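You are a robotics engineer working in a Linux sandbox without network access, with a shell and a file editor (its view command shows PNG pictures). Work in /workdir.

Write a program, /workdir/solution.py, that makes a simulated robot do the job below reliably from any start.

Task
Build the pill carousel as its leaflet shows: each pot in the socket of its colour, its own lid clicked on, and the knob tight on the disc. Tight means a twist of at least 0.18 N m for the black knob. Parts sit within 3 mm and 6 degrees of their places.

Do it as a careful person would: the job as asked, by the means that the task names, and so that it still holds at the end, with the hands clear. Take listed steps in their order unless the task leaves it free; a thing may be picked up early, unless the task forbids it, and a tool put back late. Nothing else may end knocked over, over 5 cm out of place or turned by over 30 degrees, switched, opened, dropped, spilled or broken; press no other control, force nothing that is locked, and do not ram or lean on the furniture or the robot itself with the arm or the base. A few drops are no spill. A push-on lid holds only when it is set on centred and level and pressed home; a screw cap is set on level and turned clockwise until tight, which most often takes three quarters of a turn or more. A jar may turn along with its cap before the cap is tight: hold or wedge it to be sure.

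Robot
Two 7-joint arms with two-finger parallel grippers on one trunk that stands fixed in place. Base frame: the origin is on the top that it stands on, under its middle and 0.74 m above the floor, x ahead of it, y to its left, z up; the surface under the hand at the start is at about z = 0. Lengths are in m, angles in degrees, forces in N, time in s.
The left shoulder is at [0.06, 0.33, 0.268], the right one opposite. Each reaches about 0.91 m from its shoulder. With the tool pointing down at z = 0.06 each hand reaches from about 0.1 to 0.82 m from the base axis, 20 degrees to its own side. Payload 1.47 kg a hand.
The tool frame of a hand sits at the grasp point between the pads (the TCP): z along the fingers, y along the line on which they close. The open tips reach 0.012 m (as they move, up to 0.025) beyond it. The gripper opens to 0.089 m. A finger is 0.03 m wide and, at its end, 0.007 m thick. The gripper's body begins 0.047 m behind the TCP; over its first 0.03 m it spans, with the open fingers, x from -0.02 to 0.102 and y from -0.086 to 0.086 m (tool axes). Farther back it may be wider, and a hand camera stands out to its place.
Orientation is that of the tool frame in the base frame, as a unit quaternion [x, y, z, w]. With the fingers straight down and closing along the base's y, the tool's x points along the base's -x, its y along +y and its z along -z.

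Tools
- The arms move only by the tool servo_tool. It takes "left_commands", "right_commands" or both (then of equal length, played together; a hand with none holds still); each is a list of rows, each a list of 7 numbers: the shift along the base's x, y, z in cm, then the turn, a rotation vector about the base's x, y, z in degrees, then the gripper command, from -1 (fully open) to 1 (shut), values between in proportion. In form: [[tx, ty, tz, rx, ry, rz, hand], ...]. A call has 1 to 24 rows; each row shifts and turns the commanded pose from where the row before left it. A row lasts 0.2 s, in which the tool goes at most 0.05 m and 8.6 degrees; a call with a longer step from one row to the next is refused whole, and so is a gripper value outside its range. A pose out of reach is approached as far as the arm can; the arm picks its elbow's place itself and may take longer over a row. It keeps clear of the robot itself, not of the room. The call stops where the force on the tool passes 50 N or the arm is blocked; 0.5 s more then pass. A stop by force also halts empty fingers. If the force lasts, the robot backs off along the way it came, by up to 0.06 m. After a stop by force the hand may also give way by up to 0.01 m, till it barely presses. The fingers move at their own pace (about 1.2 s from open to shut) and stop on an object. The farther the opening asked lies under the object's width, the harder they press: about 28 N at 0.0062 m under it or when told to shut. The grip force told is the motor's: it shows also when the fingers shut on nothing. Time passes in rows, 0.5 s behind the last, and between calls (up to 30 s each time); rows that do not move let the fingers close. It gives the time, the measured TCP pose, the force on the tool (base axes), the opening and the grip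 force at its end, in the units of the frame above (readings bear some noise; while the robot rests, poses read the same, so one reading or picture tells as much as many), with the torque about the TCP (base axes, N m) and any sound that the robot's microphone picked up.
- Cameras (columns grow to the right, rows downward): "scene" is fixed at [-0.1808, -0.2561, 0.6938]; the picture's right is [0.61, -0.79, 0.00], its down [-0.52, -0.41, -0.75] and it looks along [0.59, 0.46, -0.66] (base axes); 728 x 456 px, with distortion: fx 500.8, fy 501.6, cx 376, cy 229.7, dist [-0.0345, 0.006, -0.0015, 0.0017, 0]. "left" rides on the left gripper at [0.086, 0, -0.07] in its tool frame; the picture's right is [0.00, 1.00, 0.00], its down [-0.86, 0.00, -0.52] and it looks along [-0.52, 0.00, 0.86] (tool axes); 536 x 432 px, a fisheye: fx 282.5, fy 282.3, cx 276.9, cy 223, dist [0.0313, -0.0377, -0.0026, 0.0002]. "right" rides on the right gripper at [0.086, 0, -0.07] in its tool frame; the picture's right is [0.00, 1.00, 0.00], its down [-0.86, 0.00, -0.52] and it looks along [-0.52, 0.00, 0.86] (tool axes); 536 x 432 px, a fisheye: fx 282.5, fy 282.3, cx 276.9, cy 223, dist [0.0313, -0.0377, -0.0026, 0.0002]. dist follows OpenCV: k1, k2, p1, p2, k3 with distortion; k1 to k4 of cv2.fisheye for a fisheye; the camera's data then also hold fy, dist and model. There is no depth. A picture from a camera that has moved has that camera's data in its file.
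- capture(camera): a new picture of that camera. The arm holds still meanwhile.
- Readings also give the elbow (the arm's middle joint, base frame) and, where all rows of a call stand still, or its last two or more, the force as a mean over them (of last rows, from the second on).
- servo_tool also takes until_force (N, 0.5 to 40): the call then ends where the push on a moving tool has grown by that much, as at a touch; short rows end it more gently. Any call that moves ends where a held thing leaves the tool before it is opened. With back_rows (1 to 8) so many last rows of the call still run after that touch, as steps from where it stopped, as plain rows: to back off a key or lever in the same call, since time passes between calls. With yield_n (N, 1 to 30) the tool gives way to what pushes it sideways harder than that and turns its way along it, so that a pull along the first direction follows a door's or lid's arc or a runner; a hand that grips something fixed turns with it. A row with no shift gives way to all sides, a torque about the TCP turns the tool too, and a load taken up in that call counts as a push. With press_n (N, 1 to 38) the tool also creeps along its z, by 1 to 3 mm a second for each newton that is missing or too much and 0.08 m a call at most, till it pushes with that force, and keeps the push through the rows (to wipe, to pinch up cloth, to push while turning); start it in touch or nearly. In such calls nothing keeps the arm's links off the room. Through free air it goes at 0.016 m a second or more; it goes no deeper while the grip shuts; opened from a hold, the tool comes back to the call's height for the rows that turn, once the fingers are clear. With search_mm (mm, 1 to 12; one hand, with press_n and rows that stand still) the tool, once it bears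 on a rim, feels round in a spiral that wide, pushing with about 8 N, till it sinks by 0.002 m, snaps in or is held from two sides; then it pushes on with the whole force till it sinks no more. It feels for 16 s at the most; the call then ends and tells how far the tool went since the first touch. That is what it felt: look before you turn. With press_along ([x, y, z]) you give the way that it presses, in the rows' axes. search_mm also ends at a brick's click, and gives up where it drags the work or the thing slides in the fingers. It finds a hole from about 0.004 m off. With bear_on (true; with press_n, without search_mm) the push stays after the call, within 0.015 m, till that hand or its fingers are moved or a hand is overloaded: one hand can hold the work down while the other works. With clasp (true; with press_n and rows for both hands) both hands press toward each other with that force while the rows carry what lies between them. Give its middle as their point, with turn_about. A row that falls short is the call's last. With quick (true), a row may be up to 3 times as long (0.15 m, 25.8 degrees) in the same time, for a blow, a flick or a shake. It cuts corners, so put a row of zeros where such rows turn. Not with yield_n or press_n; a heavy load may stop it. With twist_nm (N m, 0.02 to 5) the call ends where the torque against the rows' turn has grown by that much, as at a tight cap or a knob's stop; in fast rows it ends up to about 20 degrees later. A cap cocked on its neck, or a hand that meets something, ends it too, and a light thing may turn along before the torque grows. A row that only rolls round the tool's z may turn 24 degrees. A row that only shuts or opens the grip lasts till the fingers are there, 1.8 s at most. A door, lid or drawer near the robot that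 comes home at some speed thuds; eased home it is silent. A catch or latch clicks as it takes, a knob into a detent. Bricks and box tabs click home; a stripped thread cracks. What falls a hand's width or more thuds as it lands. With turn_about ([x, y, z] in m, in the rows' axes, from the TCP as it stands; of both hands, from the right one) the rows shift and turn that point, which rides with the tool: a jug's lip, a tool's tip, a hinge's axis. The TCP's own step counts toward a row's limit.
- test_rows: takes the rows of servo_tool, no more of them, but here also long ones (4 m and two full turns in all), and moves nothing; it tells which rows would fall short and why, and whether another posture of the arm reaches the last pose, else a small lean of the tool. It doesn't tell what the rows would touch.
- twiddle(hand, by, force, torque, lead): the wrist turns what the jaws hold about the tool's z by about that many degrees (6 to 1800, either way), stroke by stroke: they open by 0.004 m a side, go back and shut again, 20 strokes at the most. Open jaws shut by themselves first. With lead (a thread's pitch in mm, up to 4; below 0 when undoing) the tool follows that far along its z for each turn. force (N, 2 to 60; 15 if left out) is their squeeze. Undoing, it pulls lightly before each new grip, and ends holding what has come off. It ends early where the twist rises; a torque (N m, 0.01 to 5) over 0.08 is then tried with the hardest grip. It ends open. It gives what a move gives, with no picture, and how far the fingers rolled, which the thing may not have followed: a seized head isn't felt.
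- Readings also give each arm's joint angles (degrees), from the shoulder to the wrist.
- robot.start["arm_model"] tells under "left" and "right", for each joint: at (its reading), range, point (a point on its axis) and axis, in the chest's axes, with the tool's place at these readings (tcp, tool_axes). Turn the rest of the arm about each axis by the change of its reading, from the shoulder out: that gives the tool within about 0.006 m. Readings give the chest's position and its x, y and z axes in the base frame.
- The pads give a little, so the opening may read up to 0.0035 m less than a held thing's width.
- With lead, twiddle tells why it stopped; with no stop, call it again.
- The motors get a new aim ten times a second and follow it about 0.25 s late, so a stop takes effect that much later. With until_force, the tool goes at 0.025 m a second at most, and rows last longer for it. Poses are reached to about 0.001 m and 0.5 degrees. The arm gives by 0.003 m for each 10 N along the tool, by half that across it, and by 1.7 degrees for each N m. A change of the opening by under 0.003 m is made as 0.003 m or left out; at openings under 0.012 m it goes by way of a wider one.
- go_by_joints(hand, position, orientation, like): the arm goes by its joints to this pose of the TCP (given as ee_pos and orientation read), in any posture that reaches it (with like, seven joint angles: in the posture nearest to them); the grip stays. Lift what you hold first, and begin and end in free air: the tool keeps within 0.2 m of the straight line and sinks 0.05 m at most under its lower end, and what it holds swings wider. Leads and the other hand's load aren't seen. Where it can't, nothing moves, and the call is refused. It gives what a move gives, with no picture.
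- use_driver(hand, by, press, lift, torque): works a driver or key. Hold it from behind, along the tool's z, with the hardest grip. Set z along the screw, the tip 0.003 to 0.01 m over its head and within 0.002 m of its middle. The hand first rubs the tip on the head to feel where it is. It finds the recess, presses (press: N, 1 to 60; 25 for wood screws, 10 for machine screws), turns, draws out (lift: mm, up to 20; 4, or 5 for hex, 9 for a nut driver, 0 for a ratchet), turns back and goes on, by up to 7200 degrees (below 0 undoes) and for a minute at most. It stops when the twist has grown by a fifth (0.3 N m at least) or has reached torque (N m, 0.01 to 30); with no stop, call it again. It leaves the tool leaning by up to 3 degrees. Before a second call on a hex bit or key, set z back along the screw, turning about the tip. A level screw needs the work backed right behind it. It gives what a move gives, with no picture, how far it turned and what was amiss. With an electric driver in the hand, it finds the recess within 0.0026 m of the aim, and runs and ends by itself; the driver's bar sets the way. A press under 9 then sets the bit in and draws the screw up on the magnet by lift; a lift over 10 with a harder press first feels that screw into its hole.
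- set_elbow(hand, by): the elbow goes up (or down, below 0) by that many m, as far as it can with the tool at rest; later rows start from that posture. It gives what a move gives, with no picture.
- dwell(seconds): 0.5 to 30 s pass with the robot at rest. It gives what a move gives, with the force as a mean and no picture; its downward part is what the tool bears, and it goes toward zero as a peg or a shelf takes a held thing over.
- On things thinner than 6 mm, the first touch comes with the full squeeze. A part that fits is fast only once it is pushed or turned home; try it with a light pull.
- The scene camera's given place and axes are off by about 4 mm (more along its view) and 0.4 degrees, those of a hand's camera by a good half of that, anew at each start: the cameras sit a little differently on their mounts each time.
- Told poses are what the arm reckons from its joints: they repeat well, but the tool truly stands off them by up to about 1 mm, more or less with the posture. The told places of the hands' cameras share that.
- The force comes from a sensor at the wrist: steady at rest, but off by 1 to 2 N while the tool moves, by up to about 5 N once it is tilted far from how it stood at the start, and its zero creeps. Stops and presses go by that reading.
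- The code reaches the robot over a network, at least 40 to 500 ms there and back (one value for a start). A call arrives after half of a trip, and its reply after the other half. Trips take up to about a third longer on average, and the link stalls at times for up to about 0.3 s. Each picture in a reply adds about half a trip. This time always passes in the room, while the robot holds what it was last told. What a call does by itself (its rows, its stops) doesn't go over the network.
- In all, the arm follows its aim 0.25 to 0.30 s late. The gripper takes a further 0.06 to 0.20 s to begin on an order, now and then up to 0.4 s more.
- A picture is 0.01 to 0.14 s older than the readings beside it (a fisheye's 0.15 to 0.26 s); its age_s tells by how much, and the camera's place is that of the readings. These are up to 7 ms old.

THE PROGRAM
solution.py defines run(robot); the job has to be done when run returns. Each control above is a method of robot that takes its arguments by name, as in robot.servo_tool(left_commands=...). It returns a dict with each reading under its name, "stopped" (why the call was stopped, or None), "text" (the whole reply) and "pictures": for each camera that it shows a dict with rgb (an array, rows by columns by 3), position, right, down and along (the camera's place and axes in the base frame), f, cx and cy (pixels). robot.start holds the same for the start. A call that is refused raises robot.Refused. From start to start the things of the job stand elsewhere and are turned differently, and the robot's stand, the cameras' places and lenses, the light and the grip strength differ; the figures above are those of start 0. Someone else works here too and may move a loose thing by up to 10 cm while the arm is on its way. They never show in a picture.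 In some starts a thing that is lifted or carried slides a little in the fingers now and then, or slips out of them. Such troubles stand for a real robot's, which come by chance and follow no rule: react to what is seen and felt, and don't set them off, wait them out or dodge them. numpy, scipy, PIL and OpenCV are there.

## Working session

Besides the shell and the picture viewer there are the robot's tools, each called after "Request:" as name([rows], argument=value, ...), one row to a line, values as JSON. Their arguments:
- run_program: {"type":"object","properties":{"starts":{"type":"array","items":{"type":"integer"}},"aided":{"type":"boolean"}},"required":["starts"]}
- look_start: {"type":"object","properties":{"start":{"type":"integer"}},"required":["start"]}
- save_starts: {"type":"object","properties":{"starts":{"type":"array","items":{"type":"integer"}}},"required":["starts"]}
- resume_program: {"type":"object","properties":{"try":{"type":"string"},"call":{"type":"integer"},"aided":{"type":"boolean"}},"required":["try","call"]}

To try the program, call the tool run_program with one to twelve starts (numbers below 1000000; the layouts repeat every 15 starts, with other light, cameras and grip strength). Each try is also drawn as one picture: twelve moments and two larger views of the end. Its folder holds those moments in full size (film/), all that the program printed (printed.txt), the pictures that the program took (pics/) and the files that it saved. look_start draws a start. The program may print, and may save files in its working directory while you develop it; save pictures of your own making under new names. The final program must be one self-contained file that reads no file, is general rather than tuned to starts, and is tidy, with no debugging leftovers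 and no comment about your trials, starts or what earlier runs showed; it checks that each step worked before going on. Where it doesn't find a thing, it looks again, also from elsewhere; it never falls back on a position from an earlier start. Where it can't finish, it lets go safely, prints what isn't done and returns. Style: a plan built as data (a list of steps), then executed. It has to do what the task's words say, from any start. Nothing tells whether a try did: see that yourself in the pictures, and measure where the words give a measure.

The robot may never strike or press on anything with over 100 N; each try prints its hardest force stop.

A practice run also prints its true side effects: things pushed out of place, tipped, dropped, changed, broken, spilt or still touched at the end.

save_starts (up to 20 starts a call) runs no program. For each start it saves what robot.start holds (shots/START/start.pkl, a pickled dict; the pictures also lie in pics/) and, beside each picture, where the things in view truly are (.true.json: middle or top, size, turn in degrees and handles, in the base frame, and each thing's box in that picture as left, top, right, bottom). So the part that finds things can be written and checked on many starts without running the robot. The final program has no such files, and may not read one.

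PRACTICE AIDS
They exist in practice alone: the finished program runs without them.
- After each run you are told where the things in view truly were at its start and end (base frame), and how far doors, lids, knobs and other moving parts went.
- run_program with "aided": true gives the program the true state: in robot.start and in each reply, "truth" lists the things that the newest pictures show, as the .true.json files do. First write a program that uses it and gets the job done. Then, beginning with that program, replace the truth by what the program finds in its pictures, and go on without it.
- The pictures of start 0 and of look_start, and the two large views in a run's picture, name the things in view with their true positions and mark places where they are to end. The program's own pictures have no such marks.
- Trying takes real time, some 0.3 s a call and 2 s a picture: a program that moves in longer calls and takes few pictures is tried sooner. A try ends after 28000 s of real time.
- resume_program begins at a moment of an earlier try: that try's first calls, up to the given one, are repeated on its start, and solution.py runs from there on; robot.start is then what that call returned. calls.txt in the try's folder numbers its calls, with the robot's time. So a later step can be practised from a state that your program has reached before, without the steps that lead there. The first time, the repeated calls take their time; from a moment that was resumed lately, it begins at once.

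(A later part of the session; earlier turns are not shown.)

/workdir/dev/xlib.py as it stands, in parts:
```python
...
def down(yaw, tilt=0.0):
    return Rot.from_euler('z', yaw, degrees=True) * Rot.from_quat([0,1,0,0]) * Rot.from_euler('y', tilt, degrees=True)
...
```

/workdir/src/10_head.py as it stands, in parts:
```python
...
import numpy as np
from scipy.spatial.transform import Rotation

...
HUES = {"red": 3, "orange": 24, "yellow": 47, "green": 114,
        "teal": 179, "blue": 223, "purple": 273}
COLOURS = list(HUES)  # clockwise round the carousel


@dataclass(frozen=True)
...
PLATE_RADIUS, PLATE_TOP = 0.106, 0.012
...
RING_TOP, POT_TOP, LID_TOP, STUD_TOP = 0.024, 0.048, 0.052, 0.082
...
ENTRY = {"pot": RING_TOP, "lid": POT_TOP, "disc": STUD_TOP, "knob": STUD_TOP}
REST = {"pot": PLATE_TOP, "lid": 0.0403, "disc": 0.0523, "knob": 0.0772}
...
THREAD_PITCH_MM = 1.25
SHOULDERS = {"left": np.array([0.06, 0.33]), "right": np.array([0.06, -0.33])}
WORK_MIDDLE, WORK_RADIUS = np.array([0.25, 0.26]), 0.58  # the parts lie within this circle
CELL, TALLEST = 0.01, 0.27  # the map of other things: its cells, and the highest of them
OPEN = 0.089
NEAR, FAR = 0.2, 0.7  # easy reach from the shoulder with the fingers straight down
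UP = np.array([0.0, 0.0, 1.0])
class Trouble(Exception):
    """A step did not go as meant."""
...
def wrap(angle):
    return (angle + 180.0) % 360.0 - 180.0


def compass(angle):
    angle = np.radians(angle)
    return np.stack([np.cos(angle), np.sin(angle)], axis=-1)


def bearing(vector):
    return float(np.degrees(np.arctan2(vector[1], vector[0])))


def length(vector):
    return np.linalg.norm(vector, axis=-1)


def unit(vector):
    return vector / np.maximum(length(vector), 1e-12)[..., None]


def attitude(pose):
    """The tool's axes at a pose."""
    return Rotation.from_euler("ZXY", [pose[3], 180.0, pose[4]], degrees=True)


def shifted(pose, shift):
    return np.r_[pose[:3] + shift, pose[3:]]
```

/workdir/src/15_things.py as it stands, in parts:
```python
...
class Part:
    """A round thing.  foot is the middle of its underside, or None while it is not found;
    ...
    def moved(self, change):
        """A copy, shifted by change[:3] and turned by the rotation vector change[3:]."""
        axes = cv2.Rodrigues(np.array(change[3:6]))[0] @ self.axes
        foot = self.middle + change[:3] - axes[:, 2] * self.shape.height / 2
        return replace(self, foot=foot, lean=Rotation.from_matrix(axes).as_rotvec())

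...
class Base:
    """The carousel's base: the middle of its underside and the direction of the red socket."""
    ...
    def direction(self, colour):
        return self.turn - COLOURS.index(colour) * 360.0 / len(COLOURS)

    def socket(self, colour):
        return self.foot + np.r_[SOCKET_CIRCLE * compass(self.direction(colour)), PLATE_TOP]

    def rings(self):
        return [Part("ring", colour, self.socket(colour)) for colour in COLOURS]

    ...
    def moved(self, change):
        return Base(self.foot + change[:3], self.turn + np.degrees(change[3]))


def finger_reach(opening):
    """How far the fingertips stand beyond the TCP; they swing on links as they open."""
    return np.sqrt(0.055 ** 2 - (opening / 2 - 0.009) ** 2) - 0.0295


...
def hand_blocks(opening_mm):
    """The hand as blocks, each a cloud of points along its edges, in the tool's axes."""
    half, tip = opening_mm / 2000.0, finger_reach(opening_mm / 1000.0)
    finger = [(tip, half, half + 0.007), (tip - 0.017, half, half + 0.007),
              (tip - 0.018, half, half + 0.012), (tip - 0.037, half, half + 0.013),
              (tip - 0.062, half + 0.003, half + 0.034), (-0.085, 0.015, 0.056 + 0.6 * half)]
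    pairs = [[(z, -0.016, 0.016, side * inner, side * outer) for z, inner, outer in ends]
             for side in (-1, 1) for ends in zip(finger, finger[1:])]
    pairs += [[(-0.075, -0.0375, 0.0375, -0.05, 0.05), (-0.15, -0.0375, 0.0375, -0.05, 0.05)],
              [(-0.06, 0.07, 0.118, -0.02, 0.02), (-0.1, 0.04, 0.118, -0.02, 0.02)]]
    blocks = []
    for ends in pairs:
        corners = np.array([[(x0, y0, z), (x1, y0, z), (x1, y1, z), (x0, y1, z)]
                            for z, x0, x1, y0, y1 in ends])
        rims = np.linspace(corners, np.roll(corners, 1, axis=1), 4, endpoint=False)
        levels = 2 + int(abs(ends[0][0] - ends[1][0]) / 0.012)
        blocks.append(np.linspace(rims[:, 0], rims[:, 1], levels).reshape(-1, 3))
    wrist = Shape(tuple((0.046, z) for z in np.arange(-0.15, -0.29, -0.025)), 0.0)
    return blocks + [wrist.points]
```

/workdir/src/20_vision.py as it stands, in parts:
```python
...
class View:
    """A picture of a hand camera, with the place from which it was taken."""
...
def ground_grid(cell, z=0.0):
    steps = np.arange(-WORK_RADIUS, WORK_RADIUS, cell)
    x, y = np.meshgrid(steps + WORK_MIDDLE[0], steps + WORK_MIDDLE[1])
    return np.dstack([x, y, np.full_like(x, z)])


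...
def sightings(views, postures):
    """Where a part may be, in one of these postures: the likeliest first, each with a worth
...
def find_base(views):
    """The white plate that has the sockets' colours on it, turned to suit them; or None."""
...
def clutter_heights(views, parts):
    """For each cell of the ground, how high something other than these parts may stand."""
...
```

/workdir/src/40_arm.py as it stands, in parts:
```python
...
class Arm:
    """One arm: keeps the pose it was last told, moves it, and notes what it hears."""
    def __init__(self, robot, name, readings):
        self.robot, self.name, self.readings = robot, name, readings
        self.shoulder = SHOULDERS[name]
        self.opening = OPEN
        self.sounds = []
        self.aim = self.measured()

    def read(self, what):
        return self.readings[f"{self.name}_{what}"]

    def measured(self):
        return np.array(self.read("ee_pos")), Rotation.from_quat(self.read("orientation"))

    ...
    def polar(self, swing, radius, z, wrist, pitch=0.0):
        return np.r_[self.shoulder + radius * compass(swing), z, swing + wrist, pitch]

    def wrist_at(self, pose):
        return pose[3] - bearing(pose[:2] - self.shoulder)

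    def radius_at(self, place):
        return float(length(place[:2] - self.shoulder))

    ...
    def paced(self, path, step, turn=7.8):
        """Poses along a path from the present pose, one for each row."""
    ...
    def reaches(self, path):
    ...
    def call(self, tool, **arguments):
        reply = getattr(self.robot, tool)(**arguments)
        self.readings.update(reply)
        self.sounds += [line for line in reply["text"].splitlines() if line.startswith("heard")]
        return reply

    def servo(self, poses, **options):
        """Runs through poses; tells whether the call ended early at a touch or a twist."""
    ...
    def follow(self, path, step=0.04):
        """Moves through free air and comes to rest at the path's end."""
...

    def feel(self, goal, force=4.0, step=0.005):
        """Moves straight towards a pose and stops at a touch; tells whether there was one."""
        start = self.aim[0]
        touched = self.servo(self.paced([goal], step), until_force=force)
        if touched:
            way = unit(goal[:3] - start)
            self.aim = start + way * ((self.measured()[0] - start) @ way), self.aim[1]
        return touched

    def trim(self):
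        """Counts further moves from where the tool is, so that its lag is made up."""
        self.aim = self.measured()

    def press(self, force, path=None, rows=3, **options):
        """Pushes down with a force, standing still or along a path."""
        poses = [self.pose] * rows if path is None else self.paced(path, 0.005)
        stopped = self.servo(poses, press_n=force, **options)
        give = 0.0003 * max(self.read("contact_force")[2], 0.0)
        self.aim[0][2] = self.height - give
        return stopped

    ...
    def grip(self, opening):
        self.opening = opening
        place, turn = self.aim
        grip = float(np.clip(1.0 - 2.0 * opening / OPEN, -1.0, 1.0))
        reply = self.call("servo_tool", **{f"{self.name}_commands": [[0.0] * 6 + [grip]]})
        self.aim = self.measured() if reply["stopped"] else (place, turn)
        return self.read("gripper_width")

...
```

```bash
cd /workdir && cat >> src/15_things.py <<'EOF'


@dataclass(frozen=True, eq=False)
class Hold:
    """How a part lies in the fingers: its foot and its attitude, in the tool's axes."""
    part: Part
    foot: np.ndarray
    turn: Rotation

    @classmethod
    def of(cls, part, seen, tool):
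        back = tool[1].inv()
        return cls(part, back.apply(seen.foot - tool[0]), back * Rotation.from_rotvec(seen.lean))

    def at(self, tool):
        return replace(self.part, foot=tool[0] + tool[1].apply(self.foot),
                       lean=(tool[1] * self.turn).as_rotvec())

    def points(self):
        return self.foot + self.turn.apply(self.part.shape.points[::4])

    @property
    def pitch(self):
        """The hand's pitch at which the part is upright."""
        axis = self.turn.apply(UP)
        return bearing([-axis[2], axis[0]])

    def pose(self, foot, heading):
        """The hand's pose at which the part stands upright on that spot."""
        pose = np.r_[foot, heading, self.pitch]
        return shifted(pose, -attitude(pose).apply(self.foot))


def grasp_pose(part, heading, pitch):
    """The hand's pose for a grip; slanting fingers take a low part with their lower corners."""
    shape, slant = part.shape, abs(np.sin(np.radians(pitch)))
    lowest = min(shape.tip_height, 0.006) if pitch else shape.tip_height
    rise = min(0.015 * slant, 0.25 * max(shape.height - lowest, 0.01))
    aside = np.sign(pitch) * (rise / slant - 0.015) if pitch else 0.0
    pose = np.r_[part.foot + (lowest + rise) * UP, heading, pitch]
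    return shifted(pose, -attitude(pose).apply([aside, 0.0, finger_reach(shape.grip_width)]))


def backed(pose, by):
    """A pose drawn back along the fingers."""
    return shifted(pose, attitude(pose).apply([0.0, 0.0, -by]))
EOF
sed -i 's/return blocks + \[wrist.points\]/return blocks + [wrist.points[::5]]/' src/15_things.py
cat > src/30_room.py <<'EOF'


# ---------------------------------------------------------------- the work space

class Room:
    """What stands where, and how a hand gets about among it."""

    def __init__(self):
        self.parts = {(kind, colour): Part(kind, colour) for kind, colour in KIT}
        self.fitted = []
        self.base = None
        self.table = None  # outline of the ground on which the parts were found
        self.leeway = None  # for each cell of space, its distance from things not of the kit

    def loose(self):
        return [part for part in self.parts.values()
                if part.foot is not None and part not in self.fitted]

    def things(self):
        frame = [self.base.plate, self.base.post, *self.base.rings()] if self.base else []
        return frame + self.fitted + self.loose()

    def place(self, part, base=None):
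        """Where a part's foot belongs."""
        base = base or self.base
        middle = base.socket(part.colour) if part.colour in HUES else base.foot
        return np.r_[middle[:2], REST[part.kind]]

    def set_base(self, base):
        self.base = Base(base.foot * [1, 1, 0], base.turn)
        for part in self.fitted:
            part.foot, part.lean = self.place(part), np.zeros(3)

    def chart(self, views):
        """Maps the table and what else stands on it."""
        ground = np.vstack([part.points()[:, :2] for part in self.things()])
        self.table = cv2.convexHull(ground.astype(np.float32))
        heights = clutter_heights(views, self.things())
        for shoulder in SHOULDERS.values():
            heights[length(ground_grid(CELL)[..., :2] - shoulder) < 0.1] = 0.0
        full = heights[..., None] > np.arange(0.0, 0.4, CELL) + 0.015
        self.leeway = CELL * (ndimage.distance_transform_edt(~full)
                              - ndimage.distance_transform_edt(full))

    def distances(self, points, beside=None):
        """How far points are from the known things (but those at the spot `beside`), and
        how far from whatever else may stand there."""
        posts = [*FIXTURES]
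        for part in self.things():
            outline = part.points()
            if beside is None or length(part.middle[:2] - beside[:2]) > 0.008:
                posts.append((*part.middle[:2], length(outline[:, :2] - part.middle[:2]).max(),
                              outline[:, 2].max() + 0.013 * (part.kind == "disc")))
        x, y, z = np.moveaxis(points, -1, 0).astype(np.float32)
        known = np.full(x.shape, 0.1, np.float32)
        for post_x, post_y, radius, top in np.array(posts, np.float32):
            low = z < top + 0.04
            wide = np.hypot(x[low] - post_x, y[low] - post_y) - radius
            known[low] = np.minimum(known[low], np.maximum(wide, z[low] - top))
        if self.leeway is None:
            return known, known
        corner = WORK_MIDDLE - WORK_RADIUS
        cells = np.array([y - corner[1], x - corner[0], z]) / CELL
        return known, ndimage.map_coordinates(self.leeway, cells, order=1, mode="nearest")

    def gaps(self, poses, opening, hold=None, beside=None):
        """The same two distances for a hand and its load, at each of these poses."""
        body = np.vstack(hand_blocks(round(opening * 1000)) + ([hold.points()] if hold else []))
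        poses = np.asarray(poses)
        flat = poses.reshape(-1, 5)
        points = flat[:, None, :3] + body @ attitude(flat).as_matrix().transpose(0, 2, 1)
        return [gap.min(1).reshape(poses.shape[:-1]) for gap in self.distances(points, beside)]

    def route(self, arm, goal, hold=None):
        """The lowest clear way to a pose: up, round the shoulder while the wrist turns, down."""
        def room_along(poses):
            known, other = self.gaps(poses, arm.read("gripper_width"), hold)
            return np.array([known.min(), other.min()])

        start, end = arm.to_polar(arm.pose), arm.to_polar(goal)
        enough = np.minimum([0.013, 0.02], room_along([arm.pose, goal]) - [0.002, 0.006])
        turning = max(abs(end - start)[[0, 3, 4]]) > 12.0
        best, least = None, np.inf
        for extra, widest, (early, late) in itertools.product(
                (0.0, 0.015, 0.03, 0.05, 0.08, 0.13, 0.24), (FAR, 0.36),
                ((0.0, 1.0), (0.0, 0.5), (0.5, 1.0))):
            marks = np.array([start, start, start, end, end, end])
            marks[1:5, 2] = max(start[2], end[2], min(max(start[2], end[2]) + extra, 0.33))
            if turning:
                marks[2:4, 1] = np.clip(marks[2:4, 1], 0.24, widest)
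            shares = np.linspace(0.0, 1.0, 21)[:, None]
            swing = marks[2] + shares * (marks[3] - marks[2])
            swing[:, 3:] = start[3:] + (end - start)[3:] * np.interp(shares, [early, late], [0, 1])
            legs = [np.linspace(marks[i], marks[i + 1], 6) for i in (0, 1, 3, 4)]
            legs.insert(2, swing)
            path = [arm.polar(*mark) for leg in legs if abs(leg[-1] - leg[0]).max() > 1e-4
                    for mark in leg][1:] or [goal]
            lack = np.maximum(enough - room_along(path), 0.0) @ [3.0, 1.0]
            if lack == 0.0:
                return path
            if lack + 0.02 * extra < least:
                best, least = path, lack + 0.02 * extra
        return best

    def free_spots(self, part, near, arm):
        """Places on the table, in easy reach of the left hand, to set a part down."""
        spots = ground_grid(0.02).reshape(-1, 3)
        reach = length(spots[:, :2] - SHOULDERS["left"])
        spots = spots[(reach > NEAR + 0.04) & (reach < 0.55) & (length(spots) > 0.17)
                      & (length(spots[:, :2] - arm.shoulder) < FAR - 0.04)]
        spots = spots[[cv2.pointPolygonTest(self.table, spot[:2].tolist(), True) > 0.02
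                       for spot in spots]]
        room = np.minimum(*self.distances(spots)) - part.shape.radius
        worth = np.minimum(room, 0.05) - 0.04 * length(spots[:, :2] - near[:2])
        return [spots[i] for i in np.argsort(-worth)[:12:3] if room[i] > 0.008]
EOF
python3 - <<'EOF'
s=open('/workdir/src/10_head.py').read()
s=s.replace('from scipy.spatial','from scipy import ndimage\nfrom scipy.spatial')
s=s.replace('''    """The tool's axes at a pose."""
    return Rotation.from_euler("ZXY", [pose[3], 180.0, pose[4]], degrees=True)''','''    """The tool's axes at a pose, or at each of many."""
    return Rotation.from_euler("ZXY", np.insert(pose[..., 3:], 1, 180.0, axis=-1), degrees=True)''')
s=s.replace('''COLOURS = list(HUES)  # clockwise round the carousel
''','''COLOURS = list(HUES)  # clockwise round the carousel
KIT = [*itertools.product(("pot", "lid"), COLOURS), ("disc", "grey"), ("knob", "black")]
''')
s=s.replace('''WORK_MIDDLE, WORK_RADIUS''','''# The robot's own columns, flanges, plugs and camera pole as upright posts: x, y, radius, top.
FIXTURES = [post for x, y in SHOULDERS.values() for post in
            ((x, y, 0.048, 0.3), (x, y, 0.063, 0.014), (x - 0.07, y, 0.03, 0.06))] + [
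    (0.0, 0.0, 0.05, 0.1), (0.042, 0.0, 0.036, 0.1), (-0.03, 0.0, 0.04, 1.0), (-0.09, 0.0, 0.04, 1.0)]
WORK_MIDDLE, WORK_RADIUS''')
open('/workdir/src/10_head.py','w').write(s)

s=open('/workdir/src/40_arm.py').read()
s=s.replace('''        self.sounds = []
''','''        self.sounds = []
        self.mount = np.zeros(6)  # correction of its camera's told place
''')
s=s.replace('''    def wrist_at(self, pose):
        return pose[3] - bearing(pose[:2] - self.shoulder)
''','''    def to_polar(self, pose):
        swing = self.swing_at(pose)
        return np.array([swing, self.radius_at(pose), pose[2], pose[3] - swing, pose[4]])

    def swing_at(self, place):
        return bearing(place[:2] - self.shoulder)
''')
a=s.index('    def feel('); b=s.index('    def trim(')
s=s[:a]+'''    def feel(self, start, goal, force=5.0, step=0.005):
        """Goes along a line that begins close by and stops at a touch; tells if there was one."""
        self.trim()
        touched = self.servo(self.paced([start, goal], step), until_force=force)
        if touched:
            way = unit(goal[:3] - start[:3])
            self.aim = start[:3] + way * ((self.measured()[0] - start[:3]) @ way), self.aim[1]
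        return touched

    def look(self):
        picture = self.robot.capture(camera=self.name)["pictures"][self.name]
        return View(picture, self.mount, self.measured(), self.read("gripper_width"))

'''+s[b:]
open('/workdir/src/40_arm.py','w').write(s)
EOF
cat > src/50_skills.py <<'EOF'


# ---------------------------------------------------------------- the skills

# Poses from which the table is looked over, as swing, radius, z, wrist and pitch.
FIRST_LOOKS = [(88, 0.30, 0.27, 90, 15), (58, 0.32, 0.27, 90, 15), (28, 0.32, 0.27, 90, 15),
               (-2, 0.32, 0.27, 90, 15), (-32, 0.34, 0.27, 90, 15), (-62, 0.36, 0.27, 90, 15),
               (-60, 0.42, 0.27, 20, 15), (-50, 0.38, 0.27, -50, 10)]
SECOND_LOOKS = [(-65, 0.33, 0.25, -60, 20), (-35, 0.34, 0.28, 0, 22), (0, 0.3, 0.25, -40, 5),
                (35, 0.34, 0.28, 0, 22), (70, 0.28, 0.25, -30, 10), (120, 0.26, 0.25, 30, 10)]
PARKED = {"left": (85, 0.38, 0.29), "right": (-15, 0.29, 0.33)}
WRISTS = np.arange(-150.0, 151.0, 15.0)
# How far the hand stands off a part's place so that the camera sees both it and the part.
STAND_OFF = {"pot": 0.035, "lid": 0.04, "disc": 0.1, "knob": 0.085}


class Builder:
    """What the robot can do to the kit.  Each skill checks its result or raises Trouble."""

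    def __init__(self, robot):
        readings = dict(robot.start)
        self.left, self.right = Arm(robot, "left", readings), Arm(robot, "right", readings)
        self.arm = self.right
        self.room = Room()
        self.hold = None
        self.clicked = []
        self.base_shift, self.base_turn = np.zeros(3), 0.0  # how far the robot has moved it

    # ------------------------------------------------------------ getting about

    def travel(self, goal):
        self.arm.follow(self.room.route(self.arm, goal, self.hold))

    def use(self, arm):
        """Gives the work space to this arm."""
        if arm is not self.arm:
            self.park()
            self.arm = arm

    def park(self):
        wrist = np.clip(self.arm.to_polar(self.arm.pose)[3], -140.0, 140.0)
        self.travel(self.arm.polar(*PARKED[self.arm.name], wrist))

    def rank(self, arm, options, opening, beside):
        """Orders ways of doing a piece of work, each a list of poses, by ease and by room."""
        options = np.array(options)
        known, other = (gap.min(1) for gap in self.room.gaps(options, opening, beside=beside))
        now, ranked = arm.to_polar(arm.pose), []
        for poses, gap, leeway in zip(options, known, other):
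            _, radius, _, wrist, pitch = arm.to_polar(poses[-1])
            folded = min(arm.radius_at(backed(pose, 0.27)) for pose in poses)
            if gap > 0.001 and folded > 0.175 and radius < FAR + 0.003 * abs(pitch):
                cost = (6.0 * max(1.0 - gap / 0.018, 0.0) ** 2
                        + 2.0 * max(1.0 - leeway / 0.03, 0.0) ** 2
                        + 130.0 * max(NEAR + 0.02 - folded, 0.0)
                        + 3.0 * (abs(pitch) > 10.0) + abs(pitch) / 30.0
                        + abs(wrist - now[3]) / 400.0 + (wrist / 250.0) ** 2)
                ranked.append((cost, poses))
        return sorted(ranked, key=lambda option: option[0])

    def approach(self, ranked):
        """Goes to the first pose of the best way that the arm can follow; gives its last."""
        for _, poses in ranked[:30]:
            route = self.room.route(self.arm, poses[0], self.hold)
            if self.arm.reaches([*route, *poses[1:]]):
                self.arm.follow(route)
                return poses[-1]
        return None

    def lift(self, by=0.05):
        self.arm.follow([backed(self.arm.pose, by)], 0.02)

    # ------------------------------------------------------------ finding things

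    def tour(self, looks):
        self.use(self.left)
        for look in looks:
            self.travel(self.arm.polar(*look))
            yield self.arm.look()

    def look_at(self, place, height=0.2, wrists=WRISTS[4:-4]):
        """A picture of a place and its surroundings from above."""
        arm, options = self.arm, []
        for wrist in wrists:
            spot = place[:2] - 0.02 * compass(arm.swing_at(place) + wrist)
            radius = np.clip(arm.radius_at(spot), NEAR + 0.03, FAR - 0.1)
            options += [[arm.polar(arm.swing_at(spot), radius, z, wrist, min(100 * (z - 0.14), 10))]
                        for z in (height, height + 0.03)]
        if self.approach(self.rank(arm, options, arm.opening, None)) is None:
            raise Trouble("there is no pose to look from")
        return arm.look()

    def survey(self):
        """Finds the base and the parts, and with the base the true seat of the camera."""
        room = self.room
        views = list(self.tour(FIRST_LOOKS))
        if not self.identify(views):
            views += self.tour(SECOND_LOOKS)
            self.identify(views)
        if room.base is None:
            raise Trouble("the base is nowhere to be seen")
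        room.chart(views)
        close = [self.look_at(room.base.foot, 0.14, WRISTS[abs(WRISTS - wrist) < 20])
                 for wrist in (-100, 0, 100)]
        base = find_base(close) or room.base
        change, share = fit(close, lambda c: [*base.moved(c).rings(), base.moved(c).plate],
                            [0.005, 0.005, 0.0, 0.05] + [0.0025] * 3 + [0.005] * 3,
                            [base.post], (9, 6, 4, 2.5, 2), np.zeros(6))
        room.set_base(base.moved(change))
        if share < 0.8:
            raise Trouble("the pictures of the base do not agree")
        self.left.mount = change[4:]

    def identify(self, views):
        """Looks for everything in these views; tells whether all was found."""
        base = find_base(views)
        if base:
            self.room.set_base(base)
        return all([self.locate(part, views) for part in self.room.parts.values()]) and bool(base)

    def locate(self, part, views):
        """Looks for a loose part in these views; tells whether it was found."""
        part.foot = None
        for seen, worth in sightings(views, [replace(part, foot=np.zeros(3), lean=np.zeros(3))]):
            if worth > 0.2 and self.room.distances(seen.middle[None] - UP)[0][0] > 0.008:
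                part.foot, part.lean = seen.foot, seen.lean
                return True
        return False

    def search(self, part, near=None):
        """Looks for a loose part round the place where it last was, then everywhere."""
        if near is not None and self.locate(part, [self.look_at(near)]):
            return
        views = []
        for view in self.tour(SECOND_LOOKS + FIRST_LOOKS):
            views.append(view)
            if self.locate(part, views[-4:]):
                return
        raise Trouble(f"the {part} is nowhere to be seen")

    def measure(self, part, view):
        """Corrects a standing part's place by its outline; tells whether it is there."""
        others = [other for other in self.room.things() if other is not part]
        others += [self.hold.at(self.arm.measured())] if self.hold else []
        change, share = fit([view], lambda c: [part.moved(c)], [0.005, 0.005, 0.0007, 0, 0, 0],
                            others, (12, 7, 4, 2.5, 2))
        if share > 0.6:
            part.foot = part.foot + change[:3] * [1, 1, 0]
        return share > 0.6

    def measure_base(self, view):
        """Corrects the base's place by its outlines; tells whether it was found."""
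        room = self.room
        before, held = room.base, [self.hold.at(self.arm.measured())] if self.hold else []
        for afresh in (False, True):
            base = (find_base([view]) or before) if afresh else before
            room.set_base(base)
            change, share = fit([view], lambda c: [*base.moved(c).rings(), base.moved(c).plate],
                                [0.004, 0.004, 0.001, 0.04],
                                [base.post, *room.fitted, *room.loose(), *held], (9, 5, 3, 2))
            if share > 0.65:
                room.set_base(base.moved(change))
                return True
        room.set_base(before)
        return False

    def look_at_base(self):
        """A picture in which the base has been measured."""
        for height, wrists in ((0.15, WRISTS[4:-4]), (0.24, WRISTS[4:9]), (0.24, WRISTS[-9:-4])):
            view = self.look_at(self.room.base.foot, height, wrists)
            if self.measure_base(view):
                return view
        raise Trouble("the base is not to be seen")

    def measure_hold(self, view):
        """Corrects how the held part lies in the fingers by its outline."""
        tool, fits = self.arm.measured(), []
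        axes = np.kron(np.eye(2), tool[1].as_matrix())
        for slide, tip in itertools.product((0.0, 0.005, 0.01), (0.0, -0.25, 0.25)):
            guess = self.hold.at(tool).moved(axes @ [0.0, 0.0, slide, 0.0, tip, 0.0])
            change, share = fit([view], lambda c: [guess.moved(axes @ c)],
                                [0.003, 0.002, 0.002, 0.0, 0.06, 0.0], (), (10, 6, 3, 2, 2))
            fits.append((share, guess.moved(axes @ change)))
            if share > 0.8:
                break
        share, seen = max(fits, key=lambda pair: pair[0])
        if share < 0.55:
            raise Trouble(f"the {seen} is not to be seen in the fingers")
        if seen.tilt < 3.0:
            level = replace(seen, lean=np.zeros(3))
            change, _ = fit([view], lambda c: [level.moved(c)], [0.002] * 3 + [0] * 3, (), (3, 2))
            seen = level.moved(change)
        self.hold = Hold.of(self.hold.part, seen, tool)

    # ------------------------------------------------------------ taking and leaving things

    def reach_for(self, part):
        """Brings an open hand over a loose part; gives the pose in which to grip it."""
        opening, choices = part.shape.grip_width + 0.022, []
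        for arm in (self.left, self.right):
            poses = [grasp_pose(part, arm.swing_at(part.foot) + wrist, pitch)
                     for wrist in WRISTS for pitch in (0, -15, -23, -30, 15, 30, 45)]
            options = [[backed(pose, by) for by in (0.055, 0.025, 0.0)] for pose in poses]
            ranked = self.rank(arm, options, opening, part.middle)
            if ranked:
                choices.append((ranked[0][0] + 7.0 * (arm is self.right), arm, ranked))
                if choices[-1][0] < 7.0:
                    break
        for _, arm, ranked in sorted(choices, key=lambda choice: choice[0]):
            self.use(arm)
            arm.opening = opening
            pose = self.approach(ranked)
            if pose is not None:
                return pose
        raise Trouble(f"no hand gets at the {part}")

    def pick(self, part):
        """Takes a loose part off the table."""
        if part.foot is None:
            self.search(part)
        for _ in range(5):
            expected = part.foot
            pose = self.reach_for(part)
            view = self.arm.look()
            if self.measure(part, view):
                if self.grasp(part, grasp_pose(part, *pose[3:])):
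                    part.foot = None
                    return self.lift(0.055)
            elif not self.locate(part, [view]):
                self.search(part, expected)
        raise Trouble(f"the {part} could not be gripped")

    def grasp(self, part, pose):
        """Goes down round a part and shuts the fingers; tells whether they hold it."""
        arm, width, opening = self.arm, part.shape.grip_width, self.arm.opening
        start = backed(pose, length(arm.pose[:3] - pose[:3]))
        if not arm.feel(backed(start, -0.005), pose, 6.0):
            if abs(arm.grip(width - 0.008) - width) < 0.003:
                self.hold = Hold.of(part, part, arm.measured())
                return True
            arm.grip(opening)
        arm.follow([start], 0.02)
        return False

    def release(self, rise=0.04):
        part = self.hold.part
        self.hold = None
        self.arm.grip(part.shape.grip_width + 0.01)
        self.lift(rise)

    def lower(self, goal, above):
        """Feels the held part down to a pose; gives how far above that it came to rest."""
        arm = self.arm
        arm.follow([shifted(goal, (arm.pose[2] - goal[2]) * UP)] * 2
                   + [shifted(goal, (above + 0.003) * UP)], 0.02)
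        arm.feel(shifted(goal, above * UP), shifted(goal, -0.005 * UP), 4.0, 0.003)
        return arm.height - goal[2]

    def set_down(self):
        """Stands the held part on a free spot where the left hand can take it from above."""
        arm, part = self.arm, self.hold.part
        for spot in self.room.free_spots(part, arm.pose, arm):
            goals = [self.hold.pose(spot, arm.swing_at(spot) + wrist) for wrist in WRISTS]
            options = [[shifted(goal, 0.05 * UP), backed(goal, 0.04), goal] for goal in goals]
            goal = self.approach(self.rank(arm, options, part.shape.grip_width + 0.01, None))
            if goal is not None:
                if self.lower(goal, 0.042) < 0.008:
                    part.foot, part.lean = spot, np.zeros(3)
                    return self.release(0.055)
                arm.follow([shifted(goal, 0.06 * UP)], 0.02)
        raise Trouble(f"there is no place to set the {part} down")

    def take(self, part):
        """Gets a part into the left hand, upright between fingers that point straight down."""
        for _ in range(3):
            self.pick(part)
            if self.arm is self.left and abs(self.hold.pitch) < 5.0:
                return
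            self.set_down()
        raise Trouble(f"the {part} could not be taken from above")

    def move_base(self, shift, turn):
        """Takes the base by its post and shifts and turns it, just off the table."""
        arm, room = self.arm, self.room
        arm.opening = 0.034
        self.look_at_base()
        before, post = room.base, room.base.post
        grips = [grasp_pose(post, arm.swing_at(post.foot) + wrist - turn / 2, 0.0)
                 for wrist in WRISTS if abs(wrist) + abs(turn) / 2 <= 105.0]
        options = [[backed(pose, 0.06), pose] for pose in sorted(
            grips, key=lambda pose: abs(arm.to_polar(pose)[3] + turn / 2))]
        pose = self.approach(list(enumerate(options)))
        if pose is None or not self.grasp(post, pose):
            raise Trouble("the base could not be taken by its post")
        self.hold, goal = None, pose + np.r_[shift, turn, 0.0]
        try:
            arm.follow([shifted(pose, 0.004 * UP)] * 2 + [shifted(goal, 0.004 * UP)] * 2 + [goal],
                       0.01)
        finally:
            arm.grip(0.034)
            self.lift(0.06)
            room.set_base(before.moved(np.r_[shift, np.radians(turn)]))
            self.look_at_base()
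            self.base_shift += room.base.foot - before.foot
            self.base_turn += wrap(room.base.turn - before.turn)

    def bring_in_reach(self, part):
        """Where the base stands close to the left shoulder, eases it out a little and turns
        a part's place away from the shoulder."""
        arm, room = self.left, self.room
        for _ in range(4):
            if arm.radius_at(room.place(part)) >= NEAR - 0.005:
                return
            self.use(arm)
            middle, swing = room.base.foot, arm.swing_at(room.base.foot)
            shifts = [np.r_[size * compass(swing + angle), 0.0] - self.base_shift
                      for size in (0.015, 0.03, 0.044) for angle in range(-60, 61, 15)]
            shifts = [shift for shift in shifts if room.base_room(middle + shift) > 0.008]
            shift = max([np.zeros(3), *shifts], key=lambda s: min(arm.radius_at(middle + s), 0.275)
                        - 0.1 * length(s))
            turn = 0.0
            if arm.radius_at(room.place(part) + shift) < NEAR and length(shift) < 0.01:
                waiting = [room.base.direction(other.colour) for other in room.parts.values()
                           if other.kind == part.kind and other not in room.fitted
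                           and other.colour in HUES and arm.radius_at(room.place(other)) < NEAR]
                if not waiting:
                    return
                turn = min(np.arange(-175.0, 176.0, 5.0), key=lambda t: abs(t) + 10.0 * max(
                    abs(wrap(np.array(waiting) + t - swing)).max() - 100.0, 0.0))
            self.move_base(shift, turn)

    def turn_base_back(self):
        self.use(self.left)
        for _ in range(3):
            if abs(wrap(self.base_turn)) < 8.0:
                return
            self.move_base(np.zeros(3), -wrap(self.base_turn))
        raise Trouble("the base does not turn back")

    # ------------------------------------------------------------ building

    def aim(self, part):
        """Carries the held part to its place and measures both; gives the pose that seats it."""
        arm, room = self.arm, self.room
        for _ in range(4):
            place = room.place(part)
            rise = ENTRY[part.kind] - place[2] + 0.018
            goals = [self.hold.pose(place, arm.swing_at(place) + wrist) for wrist in WRISTS]
            options = [[shifted(goal, np.r_[-STAND_OFF[part.kind] * compass(goal[3]),
                                            max(rise, LID_TOP + 0.012 - place[2])]),
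                        shifted(goal, rise * UP), goal] for goal in goals]
            goal = self.approach(self.rank(arm, options, part.shape.grip_width + 0.01, place))
            if goal is None:
                raise Trouble(f"the place of the {part} is out of reach")
            view = arm.look()
            self.measure_hold(view)
            if abs(self.hold.pitch) > 12.0 or abs(self.hold.foot[0]) > 0.01:
                raise Trouble(f"the {part} has slid in the fingers")
            if not self.measure_base(view):
                self.look_at_base()
            elif length(room.place(part) - place) < 0.008:
                place = room.place(part)
                if part.kind == "lid":
                    pot = room.parts["pot", part.colour]
                    if not self.measure(pot, view) or length(pot.foot[:2] - place[:2]) > 0.003:
                        raise Trouble(f"the {pot} is not in its socket")
                    place[:2] = pot.foot[:2]
                return self.hold.pose(place, goal[3])
        raise Trouble(f"the place of the {part} could not be measured")

    def seat(self, part):
        """Brings a part from the table to its place and lets go of it there."""
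        self.bring_in_reach(part)
        self.take(part)
        arm, depth = self.arm, ENTRY[part.kind] - REST[part.kind]
        for _ in range(3):
            goal = self.aim(part)
            high = self.lower(goal, depth + 0.003)
            if 0.5 * min(depth, 0.008) < high < depth + 0.003:
                arm.press(8.0, search_mm=3)
                arm.trim()
                arm.feel(arm.pose, np.r_[arm.pose[:2], goal[2] - 0.005, goal[3:]], 4.0, 0.003)
                high = arm.height - goal[2]
            if -0.0045 < high <= 0.5 * min(depth, 0.008):
                self.room.fitted.append(part)
                self.room.set_base(self.room.base)
                return
            self.lift(0.03)
        raise Trouble(f"the {part} does not go into its place")

    def fit_pot(self, part):
        self.seat(part)
        self.release()

    def fit_lid(self, part):
        """Sets a lid on its pot and presses it, with the fingertips, till it clicks."""
        arm = self.left
        arm.sounds.clear()
        self.seat(part)
        middle = self.hold.at(arm.measured()).foot[:2]
        self.release(0.018)
        arm.grip(0.015)
        top = np.r_[middle, LID_TOP + finger_reach(0.015), arm.pose[3], 0.0]
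        arm.feel(shifted(top, 0.004 * UP), shifted(top, -0.006 * UP), 4.0, 0.003)
        for force in (22.0, 38.0):
            arm.press(force)
            if any("snap" in sound for sound in arm.sounds):
                self.clicked.append(part)
                break
        arm.follow([shifted(top, 0.02 * UP)], 0.02)
        if part not in self.clicked:
            raise Trouble(f"the {part} did not click")

    def fit_disc(self, part):
        self.seat(part)
        self.release()

    def fit_knob(self, part):
        """Sets the knob on the stud, starts its thread under a light push and runs it down."""
        arm, width = self.left, part.shape.grip_width
        self.seat(part)
        self.hold = None
        arm.grip(width + 0.012)
        swing = arm.swing_at(part.foot)
        pose = shifted(grasp_pose(part, swing + 140.0, 0.0), 0.002 * UP)
        arm.follow([pose])
        if abs(arm.grip(width - 0.008) - width) > 0.003:
            raise Trouble("the knob is not on the stud")
        arm.press(5.0, [pose - [0, 0, 0, 280.0, 0]], twist_nm=0.25)
        arm.grip(width + 0.012)
        arm.trim()
        arm.follow([np.r_[pose[:2], arm.height, swing + 60.0, 0.0]])
        for _ in range(4):
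            reply = arm.call("twiddle", hand=arm.name, by=1080, force=25, torque=0.25,
                             lead=THREAD_PITCH_MM)
            arm.trim()
            if reply["stopped"]:
                break
        arm.opening = arm.read("gripper_width")
        arm.grip(width - 0.008)
        tight = arm.servo([arm.pose - [0, 0, 0, turn, 0] for turn in np.arange(0.5, 12.1, 0.5)],
                          twist_nm=0.25)
        arm.grip(width + 0.012)
        arm.trim()
        self.lift()
        if not tight:
            raise Trouble("the knob is not tight")

    def recover(self):
        """After trouble: gets the hand clear and empty."""
        arm = self.arm
        arm.trim()
        if self.hold:
            width = self.hold.part.shape.grip_width
            if arm.grip(width - 0.008) < width - 0.005:
                self.hold = None
        else:
            arm.grip(min(arm.read("gripper_width") + 0.008, OPEN))
        if arm.height < 0.14:
            self.lift(0.04)
        if self.hold:
            self.set_down()
EOF
cat > src/60_plan.py <<'EOF'


# ---------------------------------------------------------------- the plan

@dataclass
class Step:
    """A piece of the job.  Steps of one stage may be taken in any order."""
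    stage: int
    words: str
    skill: object
    part: Part = None
    failures: int = 0


def make_plan(builder):
    parts = builder.room.parts
    return [
        Step(0, "find the base and the parts", builder.survey),
        *[Step(1, f"put the {colour} pot in its socket", builder.fit_pot, parts["pot", colour])
          for colour in COLOURS],
        *[Step(2, f"click the {colour} lid on", builder.fit_lid, parts["lid", colour])
          for colour in COLOURS],
        Step(3, "turn the base as it stood", builder.turn_base_back),
        Step(4, "put the disc on the post", builder.fit_disc, parts["disc", "grey"]),
        Step(5, "screw the knob tight", builder.fit_knob, parts["knob", "black"]),
    ]


def urgency(builder, step):
    """Orders steps: by stage, then those first whose place and part are in easy reach."""
    if step.part is None or step.part.foot is None:
        return step.stage, step.failures, True, 0.0
    arm = builder.left
    return (step.stage, step.failures, arm.radius_at(builder.room.place(step.part)) < NEAR,
            -min(arm.radius_at(step.part.foot), NEAR + 0.05))


def execute(builder, plan, refused):
    """Works through the plan; gives the steps that are left undone."""
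    left = list(plan)
    while left:
        step = min(left, key=lambda step: urgency(builder, step))
        if step.failures >= 4:
            break
        try:
            step.skill(*[step.part] if step.part else [])
            left.remove(step)
        except (Trouble, refused) as trouble:
            step.failures += 1
            print(f"Could not {step.words} at try {step.failures}: {trouble}")
            try:
                builder.recover()
            except (Trouble, refused) as more:
                print(f"Could not clear the hand: {more}")
    return left


def run(robot):
    builder = Builder(robot)
    undone = execute(builder, make_plan(builder), robot.Refused)
    builder.park()
    if undone:
        print("Not done: " + "; ".join(step.words for step in undone))
    else:
        print("The carousel is built.")
EOF
python3 - <<'EOF'
s=open('/workdir/src/30_room.py').read()
s=s.replace('''    def free_spots(''','''    def base_room(self, middle):
        """How much room the base would have round it, standing there."""
        rim = Part("plate", "white", middle).points()
        return min([self.distances(rim)[1].min() + 0.008] + [
            length(part.middle[:2] - middle[:2]) - part.shape.radius - PLATE_RADIUS
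            for part in self.loose()])

    def free_spots(''')
open('/workdir/src/30_room.py','w').write(s)
EOF
cat > src/90_dev.py <<'EOF'


# ================================================================ development hooks
import pickle as _pk, time as _tm, traceback as _tb
_LOG = open("log.txt", "w")
np.set_printoptions(precision=4, suppress=True, linewidth=200)
_D = {"depth": 0, "calls": 0, "t": 0.0}
def _say(*a): print("%6.1f #%d" % (_D["t"], _D["calls"]), " " * _D["depth"], *a, file=_LOG, flush=True)
def _short(x):
    if isinstance(x, Part): return f"{x}@{None if x.foot is None else x.foot.round(4)}"
    if isinstance(x, np.ndarray): return str(x.round(4)) if x.size < 12 else "arr"
    if isinstance(x, (float, np.floating)): return "%.4f" % x
    if isinstance(x, (bool, np.bool_, int, str, type(None))): return str(x)
    if isinstance(x, Arm): return x.name
    return type(x).__name__
def _wrap(cls, name, after=None, pre=True):
    f = getattr(cls, name)
    def g(self, *a, **k):
        args = ",".join(_short(x) for x in a)
        if pre: _say(">", name, args)
        _D["depth"] += 1
        try: r = f(self, *a, **k)
        except Exception as e:
            _D["depth"] -= 1; _say("!", name, repr(e)[:200]); raise
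        _D["depth"] -= 1
        if r is not None or after or not pre: _say("<", name, "" if pre else args, "=", _short(r), after(self, r, *a) if after else "")
        return r
    setattr(cls, name, g)
for _n in "survey search pick grasp set_down move_base aim lower recover look_at_base park fit_pot fit_lid fit_disc fit_knob inspect tighten click".split():
    if hasattr(Builder, _n): _wrap(Builder, _n)
_wrap(Builder, "measure", lambda s, r, p, *a: _short(p), False)
_wrap(Builder, "locate", lambda s, r, p, *a: _short(p) + " tilt %.0f" % p.tilt, False)
_wrap(Builder, "measure_base", lambda s, r, *a: f"{s.room.base.foot[:2]} {s.room.base.turn:.2f}", False)
_wrap(Builder, "measure_hold", lambda s, r, *a: f"{s.hold.part.kind} {s.hold.foot * 1e3} pitch {s.hold.pitch:.1f}", False)
_wrap(Builder, "approach", lambda s, r, ranked: "" if r is None else "%s %s J%s" % ([(i, round(float(c), 1)) for i, (c, p) in enumerate(ranked) if (p[-1] == r).all()][:1], s.arm.to_polar(r).round(3), np.round(s.arm.read("joint angles")).astype(int)), False)
_fit = fit
def fit(*a, **k):
    r = _fit(*a, **k); _say("  fit", (r[0] * 1e3).round(2), "%.2f" % r[1]); return r
class _Spy:
    def __init__(s, r): s.r = r; s.start = r.start; s.Refused = r.Refused
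    def __getattr__(s, name):
        def f(**k):
            _D["calls"] += 1
            try: st = getattr(s.r, name)(**k)
            except s.Refused as e: _say("  .", name, "REFUSED", e); raise
            _D["t"] = st.get("t", _D["t"])
            h = k.get("hand") or ("right" if "right_commands" in k else "left")
            ex = [l[:230] for l in st["text"].split("\n") if not l.startswith(("left_", "right_", "chest", "t:", "left joints", "right joints", "truth"))]
            if name == "capture": _say("  . capture")
            elif name == "test_rows":
                if "fall short" in st["text"]: _say("  . test", " | ".join(ex)[:300])
            else: _say("  .", name[:5], len(k.get(h + "_commands", [])), {a: b for a, b in k.items() if "commands" not in a} or "", st[h + "_ee_pos"], "F", st[h + "_contact_force"], "Tz", st[h + "_ft_torque"][2], "w", st[h + "_gripper_width"], st[h + "_finger_force"], "ez", st[h + "_elbow"][2], " | ".join(ex))
            return st
        return f
_run = run
def run(robot):
    t0 = _tm.time()
    try: _run(_Spy(robot))
    except Exception: _say(_tb.format_exc()); print(_tb.format_exc()[-600:])
    print("sim %.0f s, real %.0f s, cpu %.0f, calls %d" % (_D["t"], _tm.time() - t0, _tm.process_time(), _D["calls"]))
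EOF
cat > mk.sh <<'EOF'
#!/bin/sh
cd /workdir; if [ "$1" = final ]; then cat src/[0-8]*.py > solution.py; else cat src/[0-8]*.py src/90_dev.py $1 > solution.py; fi; python3 -m py_compile solution.py && wc -l solution.py
EOF
chmod +x mk.sh; ./mk.sh; python3 -m pyflakes solution.py 2>&1 | head
```

```text
1387 solution.py
python3.13: No module named pyflakes
```

```bash
cd /workdir && python3 - <<'EOF'
s=open('src/90_dev.py').read()
s=s.replace('''            if name == "capture": _say("  . capture")
''','''            if name == "capture":
                ch = []
                for t in st.get("truth") or []:
                    now = (t["centre"], t.get("tilt"), t["yaw"] if "base" in t["name"] else "")
                    if _T.setdefault(t["name"], now) != now: ch.append(f"{t['name']} {now[0]} {now[1]} {now[2]}")
                    _T[t["name"]] = now
                _say("  . capture", "TRUTH " + "; ".join(ch) if ch else "")
''').replace("class _Spy:","_T = {}\nclass _Spy:")
open('src/90_dev.py','w').write(s)
EOF
./mk.sh
```

```text
1394 solution.py
```

Request:
run_program(starts=[3], aided=true)

```text
start 3: the program ran to its end; ended at 453 s after 271 calls; force stops 0; side effects: none; picture: runs/012_start3/film.png
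truly, at the start (base frame, m): carousel base middle [0.407, 0.186, 0.041], turned -104.0 degrees; red pill pot middle [0.49, 0.512, 0.018], turned -74.0 degrees; orange pill pot middle [0.543, 0.412, 0.018], turned -19.0 degrees; yellow pill pot middle [0.525, 0.326, 0.018], turned 142.0 degrees; green pill pot middle [0.58, 0.508, 0.018], turned -44.0 degrees; teal pill pot middle [0.244, 0.409, 0.018], turned 114.0 degrees; blue pill pot middle [0.395, 0.414, 0.018], turned 46.0 degrees; purple pill pot middle [0.249, 0.275, 0.018], turned -170.0 degrees; grey locking disc middle [0.294, 0.571, 0.009], turned -62.0 degrees; red pot lid middle [0.146, 0.033, 0.006], turned 173.0 degrees; orange pot lid middle [0.423, -0.131, 0.006], turned -71.0 degrees; yellow pot lid middle [0.314, -0.051, 0.006], turned 163.0 degrees; green pot lid middle [0.417, -0.019, 0.006], turned 125.0 degrees; teal pot lid middle [0.33, 0.027, 0.006], turned 45.0 degrees; blue pot lid middle [0.171, 0.246, 0.006], turned 61.0 degrees; purple pot lid middle [0.21, 0.003, 0.006], turned 41.0 degrees
truly, at the end (base frame, m): carousel base middle [0.407, 0.186, 0.041], turned -104.0 degrees; red pill pot middle [0.471, 0.17, 0.03], turned -13.0 degrees; orange pill pot middle [0.434, 0.126, 0.03], turned -13.0 degrees; yellow pill pot middle [0.547, 0.253, 0.018], turned 72.0 degrees; green pill pot middle [0.342, 0.173, 0.03], turned -99.0 degrees; teal pill pot middle [0.356, 0.229, 0.03], turned 131.0 degrees; blue pill pot middle [0.409, 0.252, 0.03], turned 19.0 degrees; purple pill pot middle [0.459, 0.226, 0.03], turned 55.0 degrees; grey locking disc middle [0.294, 0.571, 0.009], turned -62.0 degrees; red pot lid middle [0.146, 0.033, 0.006], turned 173.0 degrees; orange pot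 lid middle [0.423, -0.131, 0.006], turned -71.0 degrees; yellow pot lid middle [0.314, -0.051, 0.006], turned 163.0 degrees; green pot lid middle [0.417, -0.019, 0.006], turned 125.0 degrees; teal pot lid middle [0.33, 0.027, 0.006], turned 45.0 degrees; blue pot lid middle [0.171, 0.246, 0.006], turned 61.0 degrees; purple pot lid middle [0.21, 0.003, 0.006], turned 41.0 degrees
Could not put the yellow pot in its socket at try 1: stopped in row 9 (left hand): the held thing left the tool; the commanded pose is now the measured one
Could not put the green pot in its socket at try 1: the green pot has slid in the fingers
Could not put the purple pot in its socket at try 1: the purple pot has slid in the fingers
Could not clear the hand: stopped in row 21 (left hand): the held thing left the tool; the commanded pose is now the measured one
Could not put the yellow pot in its socket at try 2: the yellow pot is nowhere to be seen
Could not put the purple pot in its socket at try 2: the purple pot has slid in the fingers
Could not put the yellow pot in its socket at try 3: the yellow pot is nowhere to be seen
Could not put the yellow pot in its socket at try 4: the yellow pot is nowhere to be seen
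Not done: put the yellow pot in its socket; click the red lid on; click the orange lid on; click the yellow lid on; click the green lid on; click the teal lid on; click the blue lid on; click the purple lid on; turn the base as it stood; put the disc on the post; screw the knob tight
sim 453 s, real 338 s, cpu 12, calls 271
```

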